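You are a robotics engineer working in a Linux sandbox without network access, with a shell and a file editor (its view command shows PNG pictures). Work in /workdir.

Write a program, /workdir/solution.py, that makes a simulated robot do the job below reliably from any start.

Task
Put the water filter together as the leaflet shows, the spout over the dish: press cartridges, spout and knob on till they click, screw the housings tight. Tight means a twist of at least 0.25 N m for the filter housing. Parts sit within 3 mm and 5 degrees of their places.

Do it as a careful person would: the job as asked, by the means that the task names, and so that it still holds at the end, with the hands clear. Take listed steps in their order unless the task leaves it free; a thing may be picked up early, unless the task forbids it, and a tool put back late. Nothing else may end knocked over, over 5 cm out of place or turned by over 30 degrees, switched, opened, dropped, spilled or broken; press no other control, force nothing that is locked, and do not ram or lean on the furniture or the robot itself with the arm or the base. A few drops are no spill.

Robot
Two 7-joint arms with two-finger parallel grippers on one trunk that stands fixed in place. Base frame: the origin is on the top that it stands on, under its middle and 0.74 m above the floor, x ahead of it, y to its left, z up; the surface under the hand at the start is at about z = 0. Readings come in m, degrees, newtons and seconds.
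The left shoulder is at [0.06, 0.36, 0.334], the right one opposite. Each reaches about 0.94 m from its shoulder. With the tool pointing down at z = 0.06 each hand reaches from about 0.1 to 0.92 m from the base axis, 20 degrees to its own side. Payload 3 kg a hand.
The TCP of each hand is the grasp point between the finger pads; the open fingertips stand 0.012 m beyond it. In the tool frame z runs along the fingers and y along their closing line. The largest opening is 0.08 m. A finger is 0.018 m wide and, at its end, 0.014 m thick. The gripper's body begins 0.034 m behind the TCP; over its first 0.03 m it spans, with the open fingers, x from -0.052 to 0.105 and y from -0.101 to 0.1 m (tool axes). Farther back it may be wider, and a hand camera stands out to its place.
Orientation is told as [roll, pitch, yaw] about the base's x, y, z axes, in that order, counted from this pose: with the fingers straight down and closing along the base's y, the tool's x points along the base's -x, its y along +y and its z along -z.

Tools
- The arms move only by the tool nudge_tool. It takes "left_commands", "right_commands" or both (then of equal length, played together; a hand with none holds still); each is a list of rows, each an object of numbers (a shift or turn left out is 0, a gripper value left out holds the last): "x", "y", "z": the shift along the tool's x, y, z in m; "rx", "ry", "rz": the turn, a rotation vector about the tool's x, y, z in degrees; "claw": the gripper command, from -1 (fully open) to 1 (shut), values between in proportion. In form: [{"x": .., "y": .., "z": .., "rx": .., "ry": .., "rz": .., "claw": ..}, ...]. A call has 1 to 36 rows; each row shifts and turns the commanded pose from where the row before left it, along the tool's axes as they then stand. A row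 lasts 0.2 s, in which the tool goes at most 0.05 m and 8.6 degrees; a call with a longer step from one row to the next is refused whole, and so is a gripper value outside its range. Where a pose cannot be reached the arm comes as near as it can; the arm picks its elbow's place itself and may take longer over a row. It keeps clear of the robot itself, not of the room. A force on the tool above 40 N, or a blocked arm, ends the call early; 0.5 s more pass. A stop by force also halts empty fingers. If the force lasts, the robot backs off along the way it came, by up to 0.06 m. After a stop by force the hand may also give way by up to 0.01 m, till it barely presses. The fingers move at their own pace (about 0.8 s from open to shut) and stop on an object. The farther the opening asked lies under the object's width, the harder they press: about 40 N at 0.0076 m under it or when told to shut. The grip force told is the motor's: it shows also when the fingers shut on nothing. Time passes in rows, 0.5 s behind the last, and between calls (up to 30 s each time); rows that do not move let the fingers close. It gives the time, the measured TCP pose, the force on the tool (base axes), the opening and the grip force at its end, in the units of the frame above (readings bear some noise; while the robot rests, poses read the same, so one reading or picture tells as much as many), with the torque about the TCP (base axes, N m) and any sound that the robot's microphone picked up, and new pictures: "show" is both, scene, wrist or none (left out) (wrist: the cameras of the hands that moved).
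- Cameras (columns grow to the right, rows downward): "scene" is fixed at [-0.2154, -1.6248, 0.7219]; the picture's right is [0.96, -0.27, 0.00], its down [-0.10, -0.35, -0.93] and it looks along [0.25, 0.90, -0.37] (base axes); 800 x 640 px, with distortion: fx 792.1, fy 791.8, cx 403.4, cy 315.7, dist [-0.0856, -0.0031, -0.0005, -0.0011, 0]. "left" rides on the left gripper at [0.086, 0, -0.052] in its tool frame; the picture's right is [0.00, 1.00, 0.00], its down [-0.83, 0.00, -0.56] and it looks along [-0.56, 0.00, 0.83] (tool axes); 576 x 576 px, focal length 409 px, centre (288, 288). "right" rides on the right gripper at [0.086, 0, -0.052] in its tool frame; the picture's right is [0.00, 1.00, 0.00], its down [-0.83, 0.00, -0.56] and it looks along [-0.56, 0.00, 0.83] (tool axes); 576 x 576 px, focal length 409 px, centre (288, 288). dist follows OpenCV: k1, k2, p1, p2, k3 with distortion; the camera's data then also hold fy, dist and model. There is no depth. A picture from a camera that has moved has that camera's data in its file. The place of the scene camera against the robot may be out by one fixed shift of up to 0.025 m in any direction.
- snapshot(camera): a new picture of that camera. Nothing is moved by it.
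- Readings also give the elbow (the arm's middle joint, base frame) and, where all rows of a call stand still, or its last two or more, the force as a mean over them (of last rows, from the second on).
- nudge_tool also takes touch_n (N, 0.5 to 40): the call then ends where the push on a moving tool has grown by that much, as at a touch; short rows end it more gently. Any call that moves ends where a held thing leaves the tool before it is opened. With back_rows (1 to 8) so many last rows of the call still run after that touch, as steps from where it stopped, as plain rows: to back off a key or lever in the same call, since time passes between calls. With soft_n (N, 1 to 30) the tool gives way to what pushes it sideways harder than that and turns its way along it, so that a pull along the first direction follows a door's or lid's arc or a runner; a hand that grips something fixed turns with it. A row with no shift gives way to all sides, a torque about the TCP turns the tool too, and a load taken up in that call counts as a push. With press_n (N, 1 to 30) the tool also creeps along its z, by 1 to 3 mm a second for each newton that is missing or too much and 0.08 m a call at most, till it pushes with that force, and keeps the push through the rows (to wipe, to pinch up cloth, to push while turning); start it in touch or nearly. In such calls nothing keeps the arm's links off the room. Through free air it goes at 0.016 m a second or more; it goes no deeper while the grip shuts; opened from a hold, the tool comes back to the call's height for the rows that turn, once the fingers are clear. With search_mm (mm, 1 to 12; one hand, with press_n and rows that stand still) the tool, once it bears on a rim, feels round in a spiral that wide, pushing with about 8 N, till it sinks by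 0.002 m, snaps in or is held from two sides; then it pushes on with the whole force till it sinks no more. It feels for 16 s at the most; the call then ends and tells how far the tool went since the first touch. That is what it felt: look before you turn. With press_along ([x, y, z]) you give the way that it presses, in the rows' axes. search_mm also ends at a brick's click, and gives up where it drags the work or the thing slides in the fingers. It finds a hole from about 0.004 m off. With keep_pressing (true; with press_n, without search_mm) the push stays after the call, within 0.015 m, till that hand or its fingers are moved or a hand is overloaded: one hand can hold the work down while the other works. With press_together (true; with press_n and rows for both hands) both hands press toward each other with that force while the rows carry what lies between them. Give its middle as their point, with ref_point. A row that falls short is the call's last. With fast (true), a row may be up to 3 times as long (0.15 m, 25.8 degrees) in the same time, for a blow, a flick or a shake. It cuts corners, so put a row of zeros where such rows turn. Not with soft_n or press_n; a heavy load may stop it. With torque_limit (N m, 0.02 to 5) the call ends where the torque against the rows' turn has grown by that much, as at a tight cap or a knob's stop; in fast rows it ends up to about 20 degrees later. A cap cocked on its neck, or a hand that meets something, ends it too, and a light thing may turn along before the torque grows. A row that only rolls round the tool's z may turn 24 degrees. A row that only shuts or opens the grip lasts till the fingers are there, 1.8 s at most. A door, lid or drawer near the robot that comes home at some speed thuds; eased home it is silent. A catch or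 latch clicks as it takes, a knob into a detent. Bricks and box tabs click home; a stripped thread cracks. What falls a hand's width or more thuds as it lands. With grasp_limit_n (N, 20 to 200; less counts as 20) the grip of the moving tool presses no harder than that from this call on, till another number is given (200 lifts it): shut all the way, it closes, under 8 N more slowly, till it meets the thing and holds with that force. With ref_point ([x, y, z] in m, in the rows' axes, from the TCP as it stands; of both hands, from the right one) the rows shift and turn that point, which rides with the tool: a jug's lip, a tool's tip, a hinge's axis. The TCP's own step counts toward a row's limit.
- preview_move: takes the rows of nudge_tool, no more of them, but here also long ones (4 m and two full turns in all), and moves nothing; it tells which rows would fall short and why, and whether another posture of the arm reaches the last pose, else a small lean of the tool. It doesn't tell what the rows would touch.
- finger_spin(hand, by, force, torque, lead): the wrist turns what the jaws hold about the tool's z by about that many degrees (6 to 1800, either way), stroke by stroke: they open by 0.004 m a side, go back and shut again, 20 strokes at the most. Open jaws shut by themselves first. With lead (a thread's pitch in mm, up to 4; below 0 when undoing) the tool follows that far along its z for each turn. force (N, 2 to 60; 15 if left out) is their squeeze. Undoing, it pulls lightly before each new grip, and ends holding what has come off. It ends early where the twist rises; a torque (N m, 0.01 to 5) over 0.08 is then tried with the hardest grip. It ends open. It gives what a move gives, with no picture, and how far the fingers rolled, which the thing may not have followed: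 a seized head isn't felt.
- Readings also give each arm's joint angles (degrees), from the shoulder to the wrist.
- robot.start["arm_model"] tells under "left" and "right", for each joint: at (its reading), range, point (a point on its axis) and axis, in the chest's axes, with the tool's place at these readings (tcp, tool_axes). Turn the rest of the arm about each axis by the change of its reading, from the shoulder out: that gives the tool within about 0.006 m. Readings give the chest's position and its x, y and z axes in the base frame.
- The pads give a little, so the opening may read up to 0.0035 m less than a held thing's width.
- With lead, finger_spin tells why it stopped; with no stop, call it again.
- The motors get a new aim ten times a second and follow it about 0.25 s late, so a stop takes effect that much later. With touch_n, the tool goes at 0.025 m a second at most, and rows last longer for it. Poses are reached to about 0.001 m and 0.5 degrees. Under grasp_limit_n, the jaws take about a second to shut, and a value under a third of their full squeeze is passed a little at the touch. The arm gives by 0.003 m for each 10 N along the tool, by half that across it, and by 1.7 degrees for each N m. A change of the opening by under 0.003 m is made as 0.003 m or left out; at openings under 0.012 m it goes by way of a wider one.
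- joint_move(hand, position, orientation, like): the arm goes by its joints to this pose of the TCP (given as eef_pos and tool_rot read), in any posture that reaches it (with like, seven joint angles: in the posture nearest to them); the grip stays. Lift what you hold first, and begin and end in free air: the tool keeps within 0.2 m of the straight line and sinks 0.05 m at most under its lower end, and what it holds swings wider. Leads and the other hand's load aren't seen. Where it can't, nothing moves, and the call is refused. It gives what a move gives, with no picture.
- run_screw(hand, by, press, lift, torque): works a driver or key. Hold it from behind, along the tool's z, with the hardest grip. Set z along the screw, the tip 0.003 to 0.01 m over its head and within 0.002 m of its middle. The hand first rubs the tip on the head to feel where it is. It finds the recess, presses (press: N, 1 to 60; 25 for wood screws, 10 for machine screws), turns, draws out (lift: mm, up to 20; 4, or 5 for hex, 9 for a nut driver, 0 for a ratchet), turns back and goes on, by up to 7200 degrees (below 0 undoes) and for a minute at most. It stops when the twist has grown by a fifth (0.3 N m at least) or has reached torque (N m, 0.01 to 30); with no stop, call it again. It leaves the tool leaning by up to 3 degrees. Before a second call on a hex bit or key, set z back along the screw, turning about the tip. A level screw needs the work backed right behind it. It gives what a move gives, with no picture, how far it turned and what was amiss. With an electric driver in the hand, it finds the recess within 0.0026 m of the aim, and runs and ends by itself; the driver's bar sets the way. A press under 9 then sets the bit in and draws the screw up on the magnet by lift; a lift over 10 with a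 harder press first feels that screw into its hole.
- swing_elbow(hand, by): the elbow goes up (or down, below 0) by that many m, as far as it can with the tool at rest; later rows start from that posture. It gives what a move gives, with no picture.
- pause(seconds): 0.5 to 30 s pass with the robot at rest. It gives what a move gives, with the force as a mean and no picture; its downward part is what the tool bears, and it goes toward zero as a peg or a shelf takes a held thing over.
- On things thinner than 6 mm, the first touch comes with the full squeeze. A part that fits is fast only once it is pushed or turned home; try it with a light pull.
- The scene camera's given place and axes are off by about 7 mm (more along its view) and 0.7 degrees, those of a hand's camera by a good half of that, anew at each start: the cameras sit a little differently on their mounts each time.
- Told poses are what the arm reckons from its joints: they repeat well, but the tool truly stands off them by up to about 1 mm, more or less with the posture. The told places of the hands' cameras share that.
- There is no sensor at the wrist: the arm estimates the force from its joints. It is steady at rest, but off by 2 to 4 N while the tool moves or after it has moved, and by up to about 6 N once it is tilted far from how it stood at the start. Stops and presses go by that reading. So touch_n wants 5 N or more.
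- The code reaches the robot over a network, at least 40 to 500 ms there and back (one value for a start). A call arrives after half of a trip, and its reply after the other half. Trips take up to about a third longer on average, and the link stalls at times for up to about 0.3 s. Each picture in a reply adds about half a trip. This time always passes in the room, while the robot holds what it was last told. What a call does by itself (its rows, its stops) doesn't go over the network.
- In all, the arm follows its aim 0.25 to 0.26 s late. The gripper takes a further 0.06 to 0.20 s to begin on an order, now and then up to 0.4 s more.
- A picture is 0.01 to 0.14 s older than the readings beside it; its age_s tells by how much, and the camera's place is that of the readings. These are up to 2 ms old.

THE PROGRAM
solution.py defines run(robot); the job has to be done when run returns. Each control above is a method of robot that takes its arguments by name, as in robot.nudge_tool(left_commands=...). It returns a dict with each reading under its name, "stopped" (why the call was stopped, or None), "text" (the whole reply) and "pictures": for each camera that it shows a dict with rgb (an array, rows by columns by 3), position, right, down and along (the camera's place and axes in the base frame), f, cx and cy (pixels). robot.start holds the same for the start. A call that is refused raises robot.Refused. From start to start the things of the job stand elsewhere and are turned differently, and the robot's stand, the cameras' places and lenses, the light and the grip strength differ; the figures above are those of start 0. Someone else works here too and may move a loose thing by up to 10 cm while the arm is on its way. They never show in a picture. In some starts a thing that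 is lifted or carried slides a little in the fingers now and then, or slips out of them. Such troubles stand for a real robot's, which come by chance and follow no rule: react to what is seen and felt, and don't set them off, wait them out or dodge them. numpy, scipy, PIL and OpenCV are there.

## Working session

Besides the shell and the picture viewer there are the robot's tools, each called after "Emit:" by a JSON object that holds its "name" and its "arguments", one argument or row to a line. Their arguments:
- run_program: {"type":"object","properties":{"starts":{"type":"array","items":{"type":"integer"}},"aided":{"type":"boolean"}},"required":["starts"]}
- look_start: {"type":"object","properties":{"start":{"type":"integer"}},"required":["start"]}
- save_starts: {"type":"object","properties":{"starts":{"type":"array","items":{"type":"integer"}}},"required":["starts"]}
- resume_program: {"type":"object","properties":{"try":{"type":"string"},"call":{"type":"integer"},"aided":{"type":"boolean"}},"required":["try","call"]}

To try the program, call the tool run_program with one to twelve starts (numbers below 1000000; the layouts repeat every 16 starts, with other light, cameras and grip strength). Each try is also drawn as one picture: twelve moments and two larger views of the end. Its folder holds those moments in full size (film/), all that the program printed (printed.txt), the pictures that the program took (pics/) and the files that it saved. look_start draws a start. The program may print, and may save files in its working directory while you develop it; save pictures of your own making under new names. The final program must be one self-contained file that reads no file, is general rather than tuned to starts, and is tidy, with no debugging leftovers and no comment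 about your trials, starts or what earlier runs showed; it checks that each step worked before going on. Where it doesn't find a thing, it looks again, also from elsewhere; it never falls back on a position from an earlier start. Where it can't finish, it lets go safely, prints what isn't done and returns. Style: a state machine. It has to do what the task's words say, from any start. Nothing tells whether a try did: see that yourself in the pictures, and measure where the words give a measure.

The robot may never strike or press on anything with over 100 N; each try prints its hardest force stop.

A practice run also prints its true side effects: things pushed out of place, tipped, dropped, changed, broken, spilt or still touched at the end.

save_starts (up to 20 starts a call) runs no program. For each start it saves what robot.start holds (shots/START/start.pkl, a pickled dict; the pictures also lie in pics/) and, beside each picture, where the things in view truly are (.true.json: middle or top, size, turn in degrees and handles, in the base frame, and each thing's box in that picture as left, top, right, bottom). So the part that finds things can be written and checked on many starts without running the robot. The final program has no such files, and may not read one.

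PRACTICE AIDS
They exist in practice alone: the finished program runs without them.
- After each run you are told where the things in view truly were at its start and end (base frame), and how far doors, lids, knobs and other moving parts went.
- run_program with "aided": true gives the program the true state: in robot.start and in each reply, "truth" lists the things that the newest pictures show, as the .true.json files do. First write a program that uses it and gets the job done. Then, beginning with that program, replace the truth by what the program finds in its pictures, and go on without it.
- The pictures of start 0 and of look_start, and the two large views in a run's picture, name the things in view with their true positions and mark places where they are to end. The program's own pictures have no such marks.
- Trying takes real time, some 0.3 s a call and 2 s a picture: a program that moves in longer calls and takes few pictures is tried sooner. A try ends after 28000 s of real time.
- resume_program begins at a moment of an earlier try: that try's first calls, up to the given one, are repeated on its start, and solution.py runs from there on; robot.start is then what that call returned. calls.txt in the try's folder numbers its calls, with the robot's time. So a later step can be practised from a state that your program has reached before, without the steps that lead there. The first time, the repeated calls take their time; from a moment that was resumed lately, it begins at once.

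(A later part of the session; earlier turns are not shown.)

```bash
cd /workdir; ls; ls dev src; wc -l src/*.py; cat dev/build.sh dev/ev.sh dev/ps.sh dev/lg.sh
```

```text
__pycache__
dev
pics
runs
shots
solution.py
src
start0
v
dev:
base0.py
build.sh
cal.pkl
data.py
e_reach.py
edit.py
ev.sh
evalvis.py
exp.sh
fitbase.py
hooks.py
kin0.py
lg.sh
lib.py
meas.py
mini.py
mont.py
plansim.py
prof.py
ps.sh
rv.py
spfit.py
survey0.py
why.py
world16.pkl
world17.pkl
world18.pkl
world19.pkl
world20.pkl
world21.pkl
world22.pkl
world23.pkl
world24.pkl
world25.pkl
world26.pkl
world27.pkl
world28.pkl
world29.pkl
world30.pkl
world31.pkl
x_ringoff.py

src:
00_head.py
10_geometry.py
20_kinematics.py
30_solids.py
40_vision.py
45_shapes.py
50_finding.py
55_world.py
60_arm.py
62_routes.py
64_grips.py
66_planning.py
70_job.py
    12 src/00_head.py
    95 src/10_geometry.py
    89 src/20_kinematics.py
    78 src/30_solids.py
   206 src/40_vision.py
   198 src/45_shapes.py
   121 src/50_finding.py
   234 src/55_world.py
   129 src/60_arm.py
   121 src/62_routes.py
    71 src/64_grips.py
   410 src/66_planning.py
   360 src/70_job.py
  2124 total
#!/bin/bash
# build.sh [final | extra dev files...]
cd /workdir; python3 - "$@" <<'P'
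import glob,sys
parts=[open(f).read().rstrip('\n')+'\n' for f in sorted(glob.glob('src/*.py'))]
if 'final' not in sys.argv: parts+=[open(f).read() for f in ['dev/hooks.py']+sys.argv[1:]]
open('solution.py','w').write('\n\n'.join(parts))
P
python3 -m py_compile solution.py
cd /workdir
(OMP_NUM_THREADS=1 python3 dev/evalvis.py 16 17 18 19 20 21 22 23 > /tmp/a.txt 2>&1 & OMP_NUM_THREADS=1 python3 dev/evalvis.py 24 25 26 27 28 29 30 31 > /tmp/b.txt 2>&1; wait); cat /tmp/a.txt /tmp/b.txt
#!/bin/bash
cd /workdir; export OMP_NUM_THREADS=1
echo "$@" | tr ' ' '\n' | xargs -P2 -n1 python3 dev/plansim.py 2>&1 | sort -n
#!/bin/bash
# lg.sh run : compact log; only the plans that had something odd
python3 - "$@" <<'P'
import sys,glob,re
full='-a' in sys.argv
for a in sys.argv[1:]:
  if a=='-a': continue
  for d in sorted(glob.glob(f'/workdir/runs/{a}*')):
    t=open(d+'/log.txt').read(); blocks=re.split(r'\n(?=PLAN|NO PLAN|END)',t); print('==',d.split('/')[-1],len(blocks)-2,'plans',blocks[-1].strip()[:40])
    for b in blocks:
        odd='!!' in b or 'Traceback' in b or 'limit' in b or 'blocked' in b or 'push' in b[:20] or 'search' in b or 'heard: th' in b or 'missing [\'' in b
        odd=odd or any(float(x)<0.4 for x in re.findall(r'(?<!base) sup ([\d.]+)',b)) or any(max(map(abs,map(float,x.split()[:2])))>2.6 for x in re.findall(r'truth-fit \(([^)]*)\)',b))
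        if odd or full: print('\n'.join(l[:190] for l in b.strip().split('\n') if full or not re.match(r'\s+(width|hop err|press \d+  h|heard: snap|stopped: the twist|stopped: .*it sank)|RECOVER',l)))
P
```

```bash
cd /workdir; cat src/70_job.py
```

```text
# ---------------------------------------------------------------------------
# The job, as a state machine. Each state is a method that returns the next state.
# ---------------------------------------------------------------------------
class State(Enum):
    SURVEY = auto()
    CHOOSE = auto()
    APPROACH = auto()
    GRASP = auto()
    PUSH = auto()
    TAMP = auto()
    CARRY = auto()
    ALIGN = auto()
    SET_DOWN = auto()
    FIT = auto()
    CHECK = auto()
    LOOK_AGAIN = auto()
    RECOVER = auto()
    LEAVE = auto()
    END = auto()


MOST_SETBACKS, MOST_PLANS = 40, 120
TIGHT = 0.5
IN_HAND = (0.004, 0.002, 0.004, 0.02, 0.1, 0.02)
# Where the left camera stops to see the whole table (x, y, z, heading, lean); the right one mirrors it.
SURVEY_STOPS = ((0.30, 0.62, 0.50, 40, 42), (0.45, 0.36, 0.52, 0, 34), (0.38, 0.22, 0.50, -10, 52), (0.27, 0.08, 0.48, -60, 34),
                (0.42, 0.06, 0.52, -90, 34), (0.38, -0.10, 0.50, -20, 34), (0.40, 0.0, 0.50, 40, 34))


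def survey_pose(side, x, y, z, heading, lean):
    rotation = turn(2, side * heading) @ turn(1, lean) @ TOOL_DOWN
    return moved(rotation, [x, side * y, z] - origin(rotation @ Camera.MOUNT))


class Job:
    def __init__(self, robot):
        self.robot, self.world = robot, World()
        self.arms = [Arm(robot, hand) for hand in ("left", "right")]
        self.planner = Planner(self.world, self.arms)
        self.arm = self.plan = self.hold = self.place = self.goal = self.last_seen = None
        self.setbacks = self.plans = self.dead_ends = 0

    def run(self):
        state = State.SURVEY
        while state is not State.END:
            try:
                state = getattr(self, state.name.lower())()
            except (Halt, self.robot.Refused) as trouble:
                state = self.setback(trouble, State.END if state is State.LEAVE else State.RECOVER)
            if self.setbacks > MOST_SETBACKS and state is not State.END:
                state = State.LEAVE
        for seat in self.world.open_seats():
            print(f"Not done: a {seat.shape.name} isn't fitted.")

    def setback(self, trouble, state):
        self.setbacks += 1
        print(f"Setback: {trouble}")
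        return state

    # Moving and looking.

    def send_home(self, arm):
        if arm.parked:
            return
        self.arm = arm
        route = self.planner.route(arm, arm.park, arm.park, hand_balls(arm.width), self.planner.solids())
        if route:
            arm.follow(route)
        else:
            arm.go(in_the_open(arm.pose, LEVELS[-2]))
            arm.hop(arm.park, arm.easiest(arm.park))

    def call_on(self, arm):
        """Gives the table to this arm."""
        for other in self.arms:
            if other is not arm:
                self.send_home(other)
        self.arm = arm

    def start_out(self, arm, goal, route, width=None):
        self.call_on(arm)
        self.goal = goal
        if width is not None:
            arm.grip(width)
        arm.follow(route, goal)

    def look_at(self, point, distance, count, leans=(0, 17, 34), arms=None):
        """Pictures of a point from several sides."""
        views = []
        for _ in range(count):
            found = self.planner.viewpoint(arms or self.arms, point, distance, leans, views)
            if found:
                self.start_out(*found)
                views.append(self.arm.look())
        return views

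    def sweep(self, offset):
        """Pictures of the whole table from high above it."""
        views = []
        for arm in self.arms:
            self.call_on(arm)
            self.send_home(arm)
            arm.grip(0.08)
            if arm.chain.strain(arm.posture) > 1.0:
                arm.hop(arm.park, arm.easiest(arm.park))
            for stop in SURVEY_STOPS:
                arm.travel(line(arm.pose, moved(survey_pose(arm.side, *stop), offset), 0.045), exactly=False)
                views.append(arm.look())
        return views

    def lose(self, part, trouble):
        self.last_seen = part.middle
        part.seat = None
        part.put(None)
        return self.setback(f"the {part.shape.name} {trouble}", State.LOOK_AGAIN)

    # The states.

    def survey(self):
        """Finds the base, the cameras' errors and all that is loose."""
        world, first = self.world, self.world.base.pose is None
        if first:
            for arm in self.arms:
                arm.go(raised(arm.pose, arm.park[2, 3]), 0.045)
        views = self.sweep(0.03 * np.array([0, (self.dead_ends + 1) % 3 - 1, 0]))
        if first:
            world.find_base(views)
            if world.base.pose is None:
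                return self.dead_end("the base isn't found")
        for thing in world.things[1:]:
            if thing.seat is None:
                thing.put(None)
        world.search(views)
        if first:
            world.read_labels(views)
            for arm in self.arms[::-1]:
                views += self.look_at(carry(world.base.pose, np.array([[0, 0.03, DECK]]))[0], 0.22, 3, (0,), [arm])
            world.base.put(calibrate(views, world.base.pose, world.solids(world.base))[0])
            for thing in world.things[1:]:
                if thing.pose is not None:
                    thing.put(world.settle(thing, thing.pose, views)[0])
        return State.CHOOSE

    def dead_end(self, trouble):
        self.dead_ends += 1
        self.planner.failures.clear()
        return self.setback(trouble, State.SURVEY if self.dead_ends < 4 else State.LEAVE)

    def choose(self):
        world = self.world
        self.plans += 1
        if not world.open_seats() or self.plans > MOST_PLANS:
            return State.LEAVE
        if not world.due():
            return self.dead_end(f"no {world.open_seats()[0].shape.name} is found")
        self.plan = self.planner.next_plan()
        if self.plan is None:
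            return self.dead_end(f"there is no way to the {world.due()[0].shape.name}")
        return State.APPROACH

    def approach(self):
        """Brings the hand over the part and makes sure that it still lies as planned."""
        plan, world = self.plan, self.world
        arm, part = plan.arm, plan.part
        self.start_out(arm, plan.tool, plan.route, plan.opening)
        view = arm.look()
        pose, support = world.refit(part, part.pose, [view])
        if support < 0.3:
            return self.lose(part, "isn't where it was")
        self.goal = pose @ invert(part.pose) @ plan.tool
        part.put(pose)
        if world.orient(part, [view]) < -0.2 or differ(self.goal, plan.tool, 0.006, 6):
            return State.CHOOSE
        arm.go(moved(self.goal, APPROACH * UP))
        if arm.feel(self.goal) > 0.003:
            raise Halt("the fingers met something")
        return {Transfer: State.GRASP, Push: State.PUSH, Tamp: State.TAMP}[type(plan)]

    def grasp(self):
        arm, plan = self.arm, self.plan
        arm.grip(0)
        if not arm.holds(plan.grip.width):
            raise Halt(f"the {plan.part.shape.name} isn't in the fingers")
        self.hold = plan.grip.tool
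        arm.go(moved(self.goal, APPROACH * UP), 0.015)
        return State.CARRY

    def push(self):
        arm, plan = self.arm, self.plan
        start, way = origin(arm.pose), unit(plan.offset)
        plan.part.set_aside += 1
        arm.feel(moved(self.goal, plan.offset), force=10)
        plan.part.put(moved(plan.part.pose, origin(arm.pose) - start - 0.006 * way))
        arm.go(moved(arm.pose, -0.008 * way))
        arm.rise(APPROACH)
        self.last_seen = plan.part.middle
        plan.part.put(None)
        return State.LOOK_AGAIN

    def tamp(self):
        arm, plan = self.arm, self.plan
        arm.go(plan.tool)
        arm.feel(moved(plan.tool, -0.028 * UP), 0.003, 12)
        arm.go(moved(plan.tool, 0.03 * UP))
        plan.part.seat = plan.seat
        plan.part.put(self.world.seat_pose(plan.seat))
        return State.CHECK

    def carry(self):
        arm, plan, planner = self.arm, self.plan, self.planner
        solids = planner.solids(plan.part)
        for target in planner.fallbacks(plan.part, plan.target, solids):
            costs = planner.placings(arm, plan.part, self.hold, plan.grip, target, solids)
            found = planner.carry_route(arm, plan.part, self.hold, plan.grip, target, costs, solids)
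            if found:
                plan.target, (self.place, route) = target, found
                self.goal = self.place @ self.hold
                arm.follow(route, self.goal)
                return State.ALIGN
        self.put_down_here()
        return self.lose(plan.part, "can't be carried on")

    def align(self):
        """Sees how the part sits in the fingers, and where its seat is in the same picture."""
        arm, part, seat, world = self.arm, self.plan.part, self.plan.target.seat, self.world
        if not arm.holds(self.plan.grip.width):
            raise Halt(f"the {part.shape.name} has left the fingers")
        view, planned = arm.look(), self.goal
        pose, support = fit(part.shape, arm.pose @ invert(self.hold), [view], [], IN_HAND, arm.pose)
        if support > 0.3:
            self.hold = invert(pose) @ arm.pose
        self.goal = self.place @ self.hold
        if differ(self.goal, planned, 0.012, 8):
            return self.setback(f"the {part.shape.name} has slid in the fingers", State.CARRY)
        if seat is None:
            return State.SET_DOWN
        blockers = world.solids(part) + [solid.placed(pose) for solid in part.shape.solids]
        base, support = fit(BASE, world.base.pose, [view], blockers, (0.001, 0.001, 0.001, 1e-3, 1e-3, 0.003), search=0.003)
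        if support > 0.4:
            self.goal = moved(self.goal, origin(base @ shift(*seat.place)) - origin(world.seat_pose(seat)))
        return State.FIT

    def set_down(self):
        arm, part = self.arm, self.plan.part
        arm.go(moved(self.goal, 0.02 * UP))
        short = arm.feel(moved(self.goal, -0.006 * UP), 0.002, 5) - 0.006
        if short > 0.008:
            raise Halt("the place isn't free")
        part.set_aside += upright(part.pose) == upright(self.place)
        part.put(self.place)
        self.let_go()
        return State.CHECK

    def put_down_here(self):
        self.arm.feel(moved(self.arm.pose, -self.arm.pose[2, 3] * UP))
        self.plan.part.put(self.arm.pose @ invert(self.hold))
        self.let_go()

    def let_go(self):
        self.hold = None
        self.arm.grip(release_width(self.plan.grip))
        self.arm.go(backed(self.arm.pose, RETREAT), 0.015)

    def fit(self):
        arm, part, seat = self.arm, self.plan.part, self.plan.target.seat
        clicks = arm.clicks
        arm.go(moved(self.goal, seat.hover * UP))
        if arm.feel(moved(self.goal, 0.025 * UP), 0.004, 6) < 0.002:
            arm.feel(moved(self.goal, -0.002 * (part.shape is not RING) * UP), 0.0012, 6)
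        if self.height() > seat.entered and part.shape is not RING:
            arm.press(10, search_mm=4)
        if self.height() > seat.entered:
            raise Halt(f"the {part.shape.name} doesn't go onto its seat")
        if part.shape is HOUSING:
            self.screw_tight()
        elif part.shape not in (RING, DISH):
            self.press_home(clicks)
        part.seat = seat
        part.put(moved(self.place, -seat.let_go * UP))
        self.let_go()
        return State.CHECK

    def height(self):
        """How far the held part still is above its goal."""
        return self.arm.pose[2, 3] - self.goal[2, 3]

    def press_home(self, clicks):
        arm = self.arm
        for force in (15, 22, 30, 30):
            if arm.clicks == clicks:
                arm.press(force)
        if arm.clicks == clicks:
            arm.nudge(arm.rows(line(arm.pose, moved(arm.pose, -0.016 * UP), 0.0005)))
        if arm.clicks == clicks:
            raise Halt(f"the {self.plan.part.shape.name} doesn't click")

    def screw_tight(self):
        arm = self.arm
        for _ in range(3):
            reply = arm.read(self.robot.finger_spin(hand=arm.hand, by=1100, force=15, torque=TIGHT, lead=3))
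            if "rose to the torque" in reply["text"]:
                return
        raise Halt("the housing doesn't get tight")

    def check(self):
        """Looks whether the part stays where it was let go."""
        part, world = self.plan.part, self.world
        if part.seat and part.shape not in (RING, DISH):
            return State.CHOOSE
        pose, support = world.settle(part, part.pose, [self.arm.look()])
        if support < 0.3:
            return self.lose(part, "isn't where it was put")
        if part.seat and length(origin(pose) - origin(part.pose)) < 0.003 and pose[2, 2] > 0.996:
            return State.CHOOSE
        part.put(pose)
        if part.seat:
            part.seat = None
            return self.setback(f"the {part.shape.name} isn't on its seat", State.CHOOSE)
        return State.CHOOSE

    def look_again(self):
        """Looks for what is missing, first where it was last seen."""
        self.world.search(self.look_at(self.last_seen, 0.36, 3, (17, 34)))
        return State.SURVEY if self.plan.part.pose is None else State.CHOOSE

    def recover(self):
        """Draws the hand back after a move that went wrong."""
        arm = self.arm
        if self.goal is not None:
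            self.planner.note_failure(arm, self.goal)
        self.goal = None
        if self.hold is not None and arm.holds(self.plan.grip.width):
            target = self.plan.target
            arm.go(raised(arm.pose, (self.place if self.place is not None else arm.pose)[2, 3] + target.hover + self.hold[2, 3]), 0.015)
            return State.CARRY
        dropped, self.hold = self.hold, None
        if self.plan and arm is self.plan.arm:
            arm.grip(self.plan.opening)
        arm.go(raised(arm.pose, min(arm.pose[2, 3] + APPROACH, 0.25)), 0.015)
        if self.plan is None or self.plan.part.pose is None:
            return State.SURVEY
        if dropped is not None:
            self.plan.part.put(arm.pose @ invert(dropped))
        if self.plan.part.seat or length(origin(arm.pose) - self.plan.part.middle) > 0.15:
            return State.CHOOSE
        self.last_seen = self.plan.part.middle * [1, 1, 0]
        self.plan.part.put(None)
        return State.LOOK_AGAIN

    def leave(self):
        """Puts down what is still held and takes both hands away."""
        if self.hold is not None:
            self.put_down_here()
        for arm in self.arms:
            self.send_home(arm)
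        return State.END


def run(robot):
    Job(robot).run()
```

```bash
cd /workdir; cat src/66_planning.py
```

```text
# ---------------------------------------------------------------------------
# Planning what to move next, with which hand and where to.
# ---------------------------------------------------------------------------
AWKWARD = 6.5
STRADDLE = 0.05
HEADINGS = turn(2, np.arange(0, 360, 15))


@dataclass
class Target:
    """The poses at which a part may be let go, their costs, and from how far above it is lowered."""
    places: np.ndarray
    costs: np.ndarray
    hover: float
    seat: Seat = None


@dataclass
class Transfer:
    arm: Arm
    part: Thing
    tool: np.ndarray
    grip: Grip
    opening: float
    target: Target
    route: Route


@dataclass
class Push:
    arm: Arm
    part: Thing
    tool: np.ndarray
    offset: np.ndarray
    route: Route
    opening: float = 0.0


@dataclass
class Tamp:
    arm: Arm
    part: Thing
    tool: np.ndarray
    seat: Seat
    route: Route
    opening: float = STRADDLE


def upright(pose):
    return pose[2, 2] > 0.8


def grip_frames(part):
    """The poses of the part that its grips may refer to. A leaning ring is taken at its high side, where the fingers level it."""
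    if part.shape is SPOUT:
        return part.pose[None]
    frames = respun(part.pose) @ HEADINGS
    if part.shape is not RING or not 0.5 < part.pose[2, 2] < 0.985:
        return frames
    walls = frames @ shift(0, *RING_WALL)
    walls = walls[np.argsort(-walls[:, 2, 3])[:3]]
    return make_pose(origin(walls) - 0.001 * UP, spin(2, np.arctan2(-walls[:, 0, 1], walls[:, 1, 1]))[:, :3, :3]) @ invert(shift(0, *RING_WALL))


def release_width(grip):
    return grip.width + 0.01


def tightness(balls, tools, solids, offsets):
    """A cost for how closely the hand passes the solids at these poses, and shifted from them; infinite on contact."""
    costs = np.zeros(len(tools))
    for offset in offsets:
        live = np.flatnonzero(np.isfinite(costs))
        gaps = clearance(solids, carry_balls(offset(tools[live]), balls), 0.015)
        costs[live] += np.where(gaps.min(-1, initial=1) > 0.0003, 0.04 * ((1 - gaps / 0.015) ** 2).sum(-1), np.inf)
    return costs


def from_above(top):
    return [lambda tools, rise=rise: moved(tools, rise * UP) for rise in (0, 0.012, top / 2, top)]


def backing_off():
    return [lambda tools, distance=distance: backed(tools, distance) for distance in (0, 0.02, RETREAT)]


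def arm_costs(arm, tools, costs, solids, most=100):
    """Adds the strain of the best clear posture to the lowest costs; the others become infinite."""
    reach = length(origin(backed(tools, 0.207)) - arm.chain.shoulder)
    costs = np.where((reach > 0.18) & (reach < 0.8) & ~near_body(tools), costs, np.inf)
    best = np.argsort(costs + 4 * np.maximum(np.abs(reach - 0.52) - 0.15, 0))[:min(most, np.isfinite(costs).sum())]
    total = np.full(len(tools), np.inf)
    if len(best):
        postures = arm.chain.solve(tools[best], 30)
        strains = arm.chain.strain(postures)
        easiest = np.argsort(strains, 1)[:, :4]
        postures = np.nan_to_num(np.take_along_axis(postures, easiest[..., None], 1))
        clear = clearance(solids, arm.link_balls(postures)).min(-1) > 0
        entries = moved(tools[best], APPROACH * UP)
        way_out = np.stack([tools[best], entries, in_the_open(entries, 0)], 1)[:, None]
        strains = np.maximum(np.take_along_axis(strains, easiest, 1), arm.chain.strain(arm.chain.follow(postures, way_out)).max(-1))
        total[best] = costs[best] + np.where(clear, strains, np.inf).min(1)
    return total


def cheapest(costs, count):
    return np.argsort(costs)[:min(count, np.isfinite(costs).sum())]


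class Planner:
    def __init__(self, world, arms):
        self.world, self.arms = world, arms
        self.failures = []

    def solids(self, *without):
        return self.world.solids(*without) + self.world.bounds()

    def note_failure(self, arm, tool):
        self.failures.append((arm, tool))

    def bad_luck(self, arm, tools):
        """A cost for poses like those that have gone wrong."""
        costs = np.zeros(len(tools))
        for failed_arm, failed in self.failures:
            if failed_arm is arm:
                costs += 2 * ((length(origin(tools) - origin(failed)) < 0.02) & (length(turn_between(failed, tools)) < 0.4))
        return np.where(costs > 5, np.inf, costs)

    def effort(self, arm, tools):
        return self.bad_luck(arm, tools) + 0.4 * arm.parked + 0.1 * length(turn_between(arm.pose, tools))

    def route(self, arm, entry, end, balls, solids, start=None, posture=None, loaded=False):
        start, posture = (arm.pose, arm.posture) if start is None else (start, posture)
        best = find_route(arm, start, posture, entry, end, balls, solids)
        if best is None or not loaded and best.cost > 3:
            hop = find_hop(arm, start, posture, entry, end, balls, solids)
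            if hop is not None and (best is None or hop.cost < best.cost):
                hop.cost += 3 * loaded
                return hop
        return best

    def ways_to(self, arms, tools, costs, rise, width, solids):
        """Yields an arm, a pose and the route to so far above it, the best first."""
        options = [(cost, arm, tool) for arm in arms for cost, tool in zip(arm_costs(
            arm, tools, costs + self.effort(arm, tools), solids), tools) if np.isfinite(cost)]
        for _, arm, tool in sorted(options, key=lambda option: option[0])[:14]:
            route = self.route(arm, moved(tool, rise * UP), tool, hand_balls(width), solids)
            if route:
                yield arm, tool, route

    def viewpoint(self, arms, point, distance, leans, taken=()):
        """An arm, its pose and its route for a clear view of the point, from another side than the views already taken; or None."""
        solids = self.solids()
        rotations = np.concatenate([HEADINGS[::2] @ turn(1, lean) @ TOOL_DOWN for lean in leans])
        cameras = rotations @ Camera.MOUNT
        eyes = point - distance * cameras[:, :3, 2]
        tools = moved(rotations, eyes - origin(cameras))
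        hidden = [any(solid.hides(eye, point[None], 0.06)[0] for solid in solids) for eye in eyes]
        costs = 5.0 * np.array(hidden) + 5 * tightness(hand_balls(0.08) + [0, 0, 0, 0.015], tools, solids, backing_off())
        for view in taken:
            costs += 4 * np.exp(-(length(turn_between(view.tool, tools)) / 1.0) ** 2)
        return next(self.ways_to(arms, tools, costs, 0, 0.08, solids), None)

    # Where a part may go.

    def spots(self, part, room, solids):
        """Free places on the table, spread out, the handiest first."""
        middle = origin(self.world.base.pose)
        points = np.stack(grid(np.arange(0.19, 0.62, 0.02), middle[1] + np.arange(-0.42, 0.53, 0.02), [0.015]), -1)
        solids = [solid for solid in solids if solid is not TABLE] + self.world.ghosts(None)
        gaps = clearance(solids, np.insert(points, 3, 0, 1), 0.16)
        reach = np.min([length((points - arm.chain.shoulder)[:, :2]) for arm in self.arms], 0)
        costs = 2 * length(points - part.middle) + length(points - middle) + 25 * np.maximum(room + 0.04 - gaps, 0)
        costs = np.where((gaps > room) & (reach > 0.32) & (reach < 0.62), costs, np.inf)
        chosen = []
        while len(chosen) < 8 and np.isfinite(costs).any():
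            i = costs.argmin()
            chosen.append((points[i] * [1, 1, 0], costs[i]))
            costs[length(points - points[i]) < 0.1] = np.inf
        return chosen

    def on_table(self, part, lies, room, solids):
        """The target of setting the part down in the open in one of these ways (pose, cost), best with its head to the robot."""
        spots = self.spots(part, room, solids)
        places = np.reshape([moved(HEADINGS @ lie, spot) for spot, _ in spots for lie, _ in lies], (-1, 4, 4))
        costs = np.repeat([cost + extra for _, cost in spots for _, extra in lies], len(HEADINGS))
        if part.shape is not SPOUT:
            shoulders = [0.06, 0, 0] + np.copysign([0, 0.36, 0], origin(places))
            costs = costs + 2 * np.maximum((places[:, :2, 2] * unit(origin(places) - shoulders)[:, :2]).sum(1) + 0.3, 0)
        return Target(places, costs, 0.035)

    def fallbacks(self, part, target, solids):
        """The target; then, for a part that can't be brought there, the open table and the place that it came from."""
        yield target
        yield self.on_table(part, [(UPRIGHT, 0)] + [(lie, 1) for lie, _ in part.shape.lies], 0.07, solids)
        yield Target(part.pose[None], np.zeros(1), 0.035)

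    def at_seat(self, seat):
        pose = moved(self.world.seat_pose(seat), seat.let_go * UP)
        places = pose[None] if seat.shape is SPOUT else pose @ HEADINGS
        return Target(places, np.zeros(len(places)), seat.hover, seat)

    def taken(self, part, target, without):
        """Whether another loose part lies in the way down to the seat."""
        solids = [solid for other in self.world.loose() if other is not part and other not in without for solid in other.solids]
        poses = moved(target.places[0], np.linspace(-target.seat.let_go, target.hover, 8)[:, None] * UP)
        return clearance(solids, carry_balls(poses, part.shape.balls)).min() < 0

    # How to hold it at both ends.

    def picks(self, part, grips, solids):
        """The grips that the hand has room for, as arrays: grip's index, tool's pose, opening, cost."""
        poses = grip_frames(part)
        lifted = carry_balls(moved(part.pose, np.arange(0.006, 0.06, 0.006)[:, None] * UP), part.shape.balls)
        free = clearance(solids, lifted).min() > -0.005
        rows = []
        for i, grip in enumerate(grips):
            tools = poses @ grip.tool
            usable = (tools[:, 2, 2] < 0.05) & free
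            for extra, opening in zip((0, 0.6), grip.openings):
                live = np.flatnonzero(usable)
                costs = tightness(hand_balls(opening), tools[live], solids, from_above(APPROACH)) if len(live) else []
                rows += [(i, tools[k], opening, grip.cost + extra + cost + 3 * abs(tools[k, 2, 1]))
                         for k, cost in zip(live, costs) if np.isfinite(cost)]
                usable[live[np.isfinite(costs)]] = False
        return [np.array(column) for column in zip(*rows)]

    def placings(self, arm, part, hold, grip, target, solids):
        """The cost of each of the target's places for a part that is held so (the tool's pose in its frame)."""
        tools = target.places @ hold
        costs = target.costs + self.bad_luck(arm, tools) + np.where(tools[:, 2, 2] < 0.1, 0, np.inf)
        costs += np.where(grip.stands | (target.places[:, 2, 2] < 0.8), 0, np.inf)
        costs += 8 * np.maximum(tools[:, 2, 2] + 0.5, 0) * (part.shape is not SPOUT)
        for width, offsets in ((grip.width, from_above(target.hover)), (release_width(grip), backing_off())):
            live = np.isfinite(costs)
            costs[live] += tightness(hand_balls(width), tools[live], solids, offsets)
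        if target.seat and part.shape is HOUSING:
            costs += tightness(hand_balls(grip.width + 0.008), tools, solids, from_above(0.02)).max()
        return arm_costs(arm, tools, costs, solids)

    def carry_route(self, arm, part, hold, grip, target, costs, solids, start=None, posture=None):
        """The best place for the held part and the route there, or None."""
        tools = target.places @ hold
        balls = np.vstack([hand_balls(grip.width), carry_balls(invert(hold), part.shape.balls)])
        now = arm.pose if start is None else start
        costs = costs + 0.3 * length(turn_between(now, tools))
        found = []
        for i in cheapest(costs, 10):
            route = self.route(arm, moved(tools[i], target.hover * UP), tools[i], balls, solids, start, posture, True)
            if route is not None:
                found.append((costs[i] + route.cost, target.places[i], route))
                if len(found) > 2 or found[-1][0] < 2 * costs[i] + 1:
                    break
        return min(found, key=lambda entry: entry[0])[1:] if found else None

    def transfer(self, part, target, without, routed=True, limit=np.inf):
        """The best way to bring the part to the target, or None. Unless routed, tells only whether there is room."""
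        solids = self.solids(part, *without)
        grips = [grip for grip in GRIPS[part.shape] if grip.fits or not target.seat]
        picks = self.picks(part, grips, solids)
        if not picks or not len(target.places) or target.seat and self.taken(part, target, without):
            return None
        indices, tools, openings, costs = picks
        placing, options = {}, []
        for arm in self.arms:
            fetching = arm_costs(arm, tools, costs + self.effort(arm, tools), solids, 250)
            usable = 0
            for i in dict.fromkeys(indices[cheapest(fetching, len(fetching))]):
                placing[arm, i] = self.placings(arm, part, grips[i].tool, grips[i], target, solids)
                if np.isfinite(placing[arm, i]).any():
                    if not routed:
                        return True
                    options += [(fetching[k] + placing[arm, i].min() + 0.3 * rank, arm, k)
                                for rank, k in enumerate(cheapest(np.where(indices == i, fetching, np.inf), 5))]
                    usable += 1
                    if usable > 6:
                        break
        for _, arm, k in sorted((option for option in options if option[0] < limit), key=lambda option: option[0])[:20]:
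            grip = grips[indices[k]]
            route = self.route(arm, moved(tools[k], APPROACH * UP), tools[k], hand_balls(openings[k]), solids + part.solids)
            if route is None:
                continue
            lifted = moved(tools[k], APPROACH * UP)
            posture = arm.chain.follow(route.posture, straight(tools[k], lifted, 3))[-1]
            if self.carry_route(arm, part, grip.tool, grip, target, placing[arm, indices[k]], solids, lifted, posture):
                return Transfer(arm, part, tools[k], grip, openings[k], target, route)
        return None

    # What can be done with a part.

    def tamp(self, ring, seat, without):
        """Presses down a ring that sticks round its neck, with one finger on its high side."""
        solids = self.solids(ring, *without)
        tools = self.world.seat_pose(seat) @ HEADINGS @ shift(z=RING.height + 0.012) @ TOOL_DOWN
        costs = 4 * np.abs(tools[:, :2, 0] @ unit(ring.pose[:2, 2]))
        costs += tightness(hand_balls(STRADDLE + 0.002), tools, solids, from_above(APPROACH))
        for arm, tool, route in self.ways_to(self.arms, moved(tools, 0.028 * UP), costs, APPROACH, STRADDLE, solids):
            return Tamp(arm, ring, tool, seat, route)
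        return None

    def advance(self, part, without=(), routed=True):
        """Fits an upright part; stands a lying one up; lays one down that stands on its head."""
        if self.world.stuck_on(part):
            return self.tamp(part, self.world.stuck_on(part), without)
        if upright(part.pose):
            plans = (self.transfer(part, self.at_seat(seat), without, routed) for seat in self.world.seats_for(part))
            return next((plan for plan in plans if plan), None)
        if part.pose[2, 2] < -0.8:
            lies = [(part.shape.lying, 0)] + [(part.shape.leaning(90 + lean), 2) for lean in (25, -25)]
        else:
            lies = [(UPRIGHT, 0)] + [(part.shape.leaning(lean), 2) for lean in (25, -25) if part.shape in (KNOB, DISH)]
        target = self.on_table(part, lies, 0.065, self.solids(part, *without))
        return self.transfer(part, target, without, routed, np.inf if part.set_aside or part.shape is SPOUT else AWKWARD)

    def set_aside(self, part, without=(), routed=True):
        """Moves a part into the open, lying as it does."""
        if part.set_aside > 3:
            return None
        pose = part.pose if part.shape is SPOUT else respun(part.pose)
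        lie = max((lie for lie, _ in part.shape.lies), key=lambda lie: lie[2, :3] @ pose[2, :3])
        room = 0.045 + (part.shape.radius if upright(part.pose) and part.shape is not SPOUT else part.shape.height / 2)
        return self.transfer(part, self.on_table(part, [(lie, 0)], room, self.solids(*without)), without, routed)

    def push(self, part, without=(), routed=True):
        """Pushes a lying cylinder along its axis with shut fingers, till there is room to take it."""
        if part.shape not in [HOUSING] + CARTRIDGES or abs(part.pose[2, 2]) > 0.3 or part.set_aside > 3:
            return None
        solids, probe = self.solids(part, *without), Thing(part.shape)
        axis = unit(part.pose[:3, 2] * [1, 1, 0])
        ways = [side * way for way in (axis, *self.world.base.pose[:3, :2].T) for side in (1, -1) if abs(way @ axis) > 0.8]
        for distance in np.arange(0.03, 0.3, 0.02):
            for way in list(ways):
                probe.put(moved(part.pose, distance * way))
                blocked = clearance(solids, carry_balls(moved(probe.pose, 0.004 * UP), part.shape.balls)).min() < -0.004
                if blocked or probe.middle[0] < 0.08 or abs(probe.middle[1] - self.world.base.middle[1]) > 0.52:
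                    ways = [other for other in ways if other is not way]
                elif self.can_take(probe, solids):
                    plan = self.pushing(part, way, distance + 0.015, solids)
                    if plan:
                        return plan
                    ways = [other for other in ways if other is not way]
        return None

    def pushing(self, part, way, distance, solids):
        """The best way to push the part so far, the fingertips near the middle of its rear end."""
        lean, azimuth, quarter = grid((0, 15, 30, 45, 60), np.arange(0, 360, 45), (0, 90, 180, 270))
        tools = turn(2, np.degrees(math.atan2(way[1], way[0])) + azimuth) @ turn(1, lean) @ turn(2, quarter - azimuth) @ TOOL_DOWN
        tools = moved(tools, part.middle - origin(backed(tools, -0.008)))[(lean > 0) | (azimuth == 0)]
        balls = carry_balls(tools, hand_balls(0))
        axis = part.pose[:3, 2] * np.sign(part.pose[:3, 2] @ way)
        ahead = (balls[..., :3] - part.middle) @ axis
        off_axis = balls[..., :3] - part.middle - ahead[..., None] * axis
        hollow = part.shape is HOUSING and part.pose[:3, 2] @ way > 0
        meets = np.abs(length(off_axis) - part.shape.radius * hollow) < balls[..., 3] / 2 + (0.003 if hollow else part.shape.radius)
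        ahead = np.where(meets, ahead + balls[..., 3], -1)
        first = ahead > ahead.max(1, keepdims=True) - 0.001
        off_centre = length((off_axis * first[..., None]).sum(1) / first.sum(1)[:, None] * [1, 1, 0.3])
        tools = moved(tools, -(part.shape.height / 2 + 0.006 + np.maximum(ahead.max(1), 0))[:, None] * axis)
        along = [lambda tools, share=share: moved(tools, share * distance * way) for share in np.linspace(0.1, 1, 10)]
        costs = (tightness(hand_balls(0), tools, solids + part.solids, from_above(APPROACH))
                 + tightness(hand_balls(0), tools, solids, along) / 3 + 150 * off_centre + 3 * (1 + tools[:, 2, 2]))
        for arm, tool, route in self.ways_to(self.arms, tools, costs, APPROACH, 0, solids + part.solids):
            if not follow_clear(arm, route.posture, line(tool, moved(tool, distance * way))[None], PALM, solids, 0)[1][0]:
                return Push(arm, part, tool, (distance + 0.006) * way, route)
        return None

    # Which of them comes next.

    def can_take(self, part, solids):
        picks = self.picks(part, GRIPS[part.shape], solids)
        return bool(picks) and any(np.isfinite(arm_costs(arm, picks[1], picks[3], solids)).any() for arm in self.arms)

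    def shut_in(self, part):
        """Whether the parts that are fitted before it would leave the hands no room to take it."""
        return not self.can_take(part, self.solids(*self.world.loose()) + self.world.ghosts(part))

    def in_the_way(self, part, action):
        """The fewest loose parts that must go before the action can be done; None if that wouldn't help."""
        others = sorted((other for other in self.world.loose() if other is not part),
                        key=lambda other: -length(other.middle - part.middle))
        if not action(part, others, False):
            return None
        for other in list(others):
            rest = [kept for kept in others if kept is not other]
            others = rest if action(part, rest, False) else others
        return others[::-1]

    def free_up(self, part, actions, depth=2):
        """The first of the actions that can be done, or else the first step toward making room for one."""
        for action in actions:
            plan = action(part)
            if not plan and depth:
                plans = (self.free_up(other, (self.set_aside, self.push), depth - 1)
                         for other in self.in_the_way(part, action) or [])
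                plan = next((plan for plan in plans if plan), None)
            if plan:
                return plan
        return None

    def next_plan(self):
        due = self.world.due()
        if due[0].shape is not RING:
            for part in self.world.loose():
                plan = self.shut_in(part) and self.free_up(part, (self.set_aside, self.push))
                if plan:
                    return plan
        due.sort(key=lambda part: (not upright(part.pose), length(part.middle - self.world.base.middle)))
        plans = itertools.chain((self.advance(part) for part in due),
                                (self.free_up(part, (self.advance, self.set_aside, self.push)) for part in due))
        return next((plan for plan in plans if plan), None)
```

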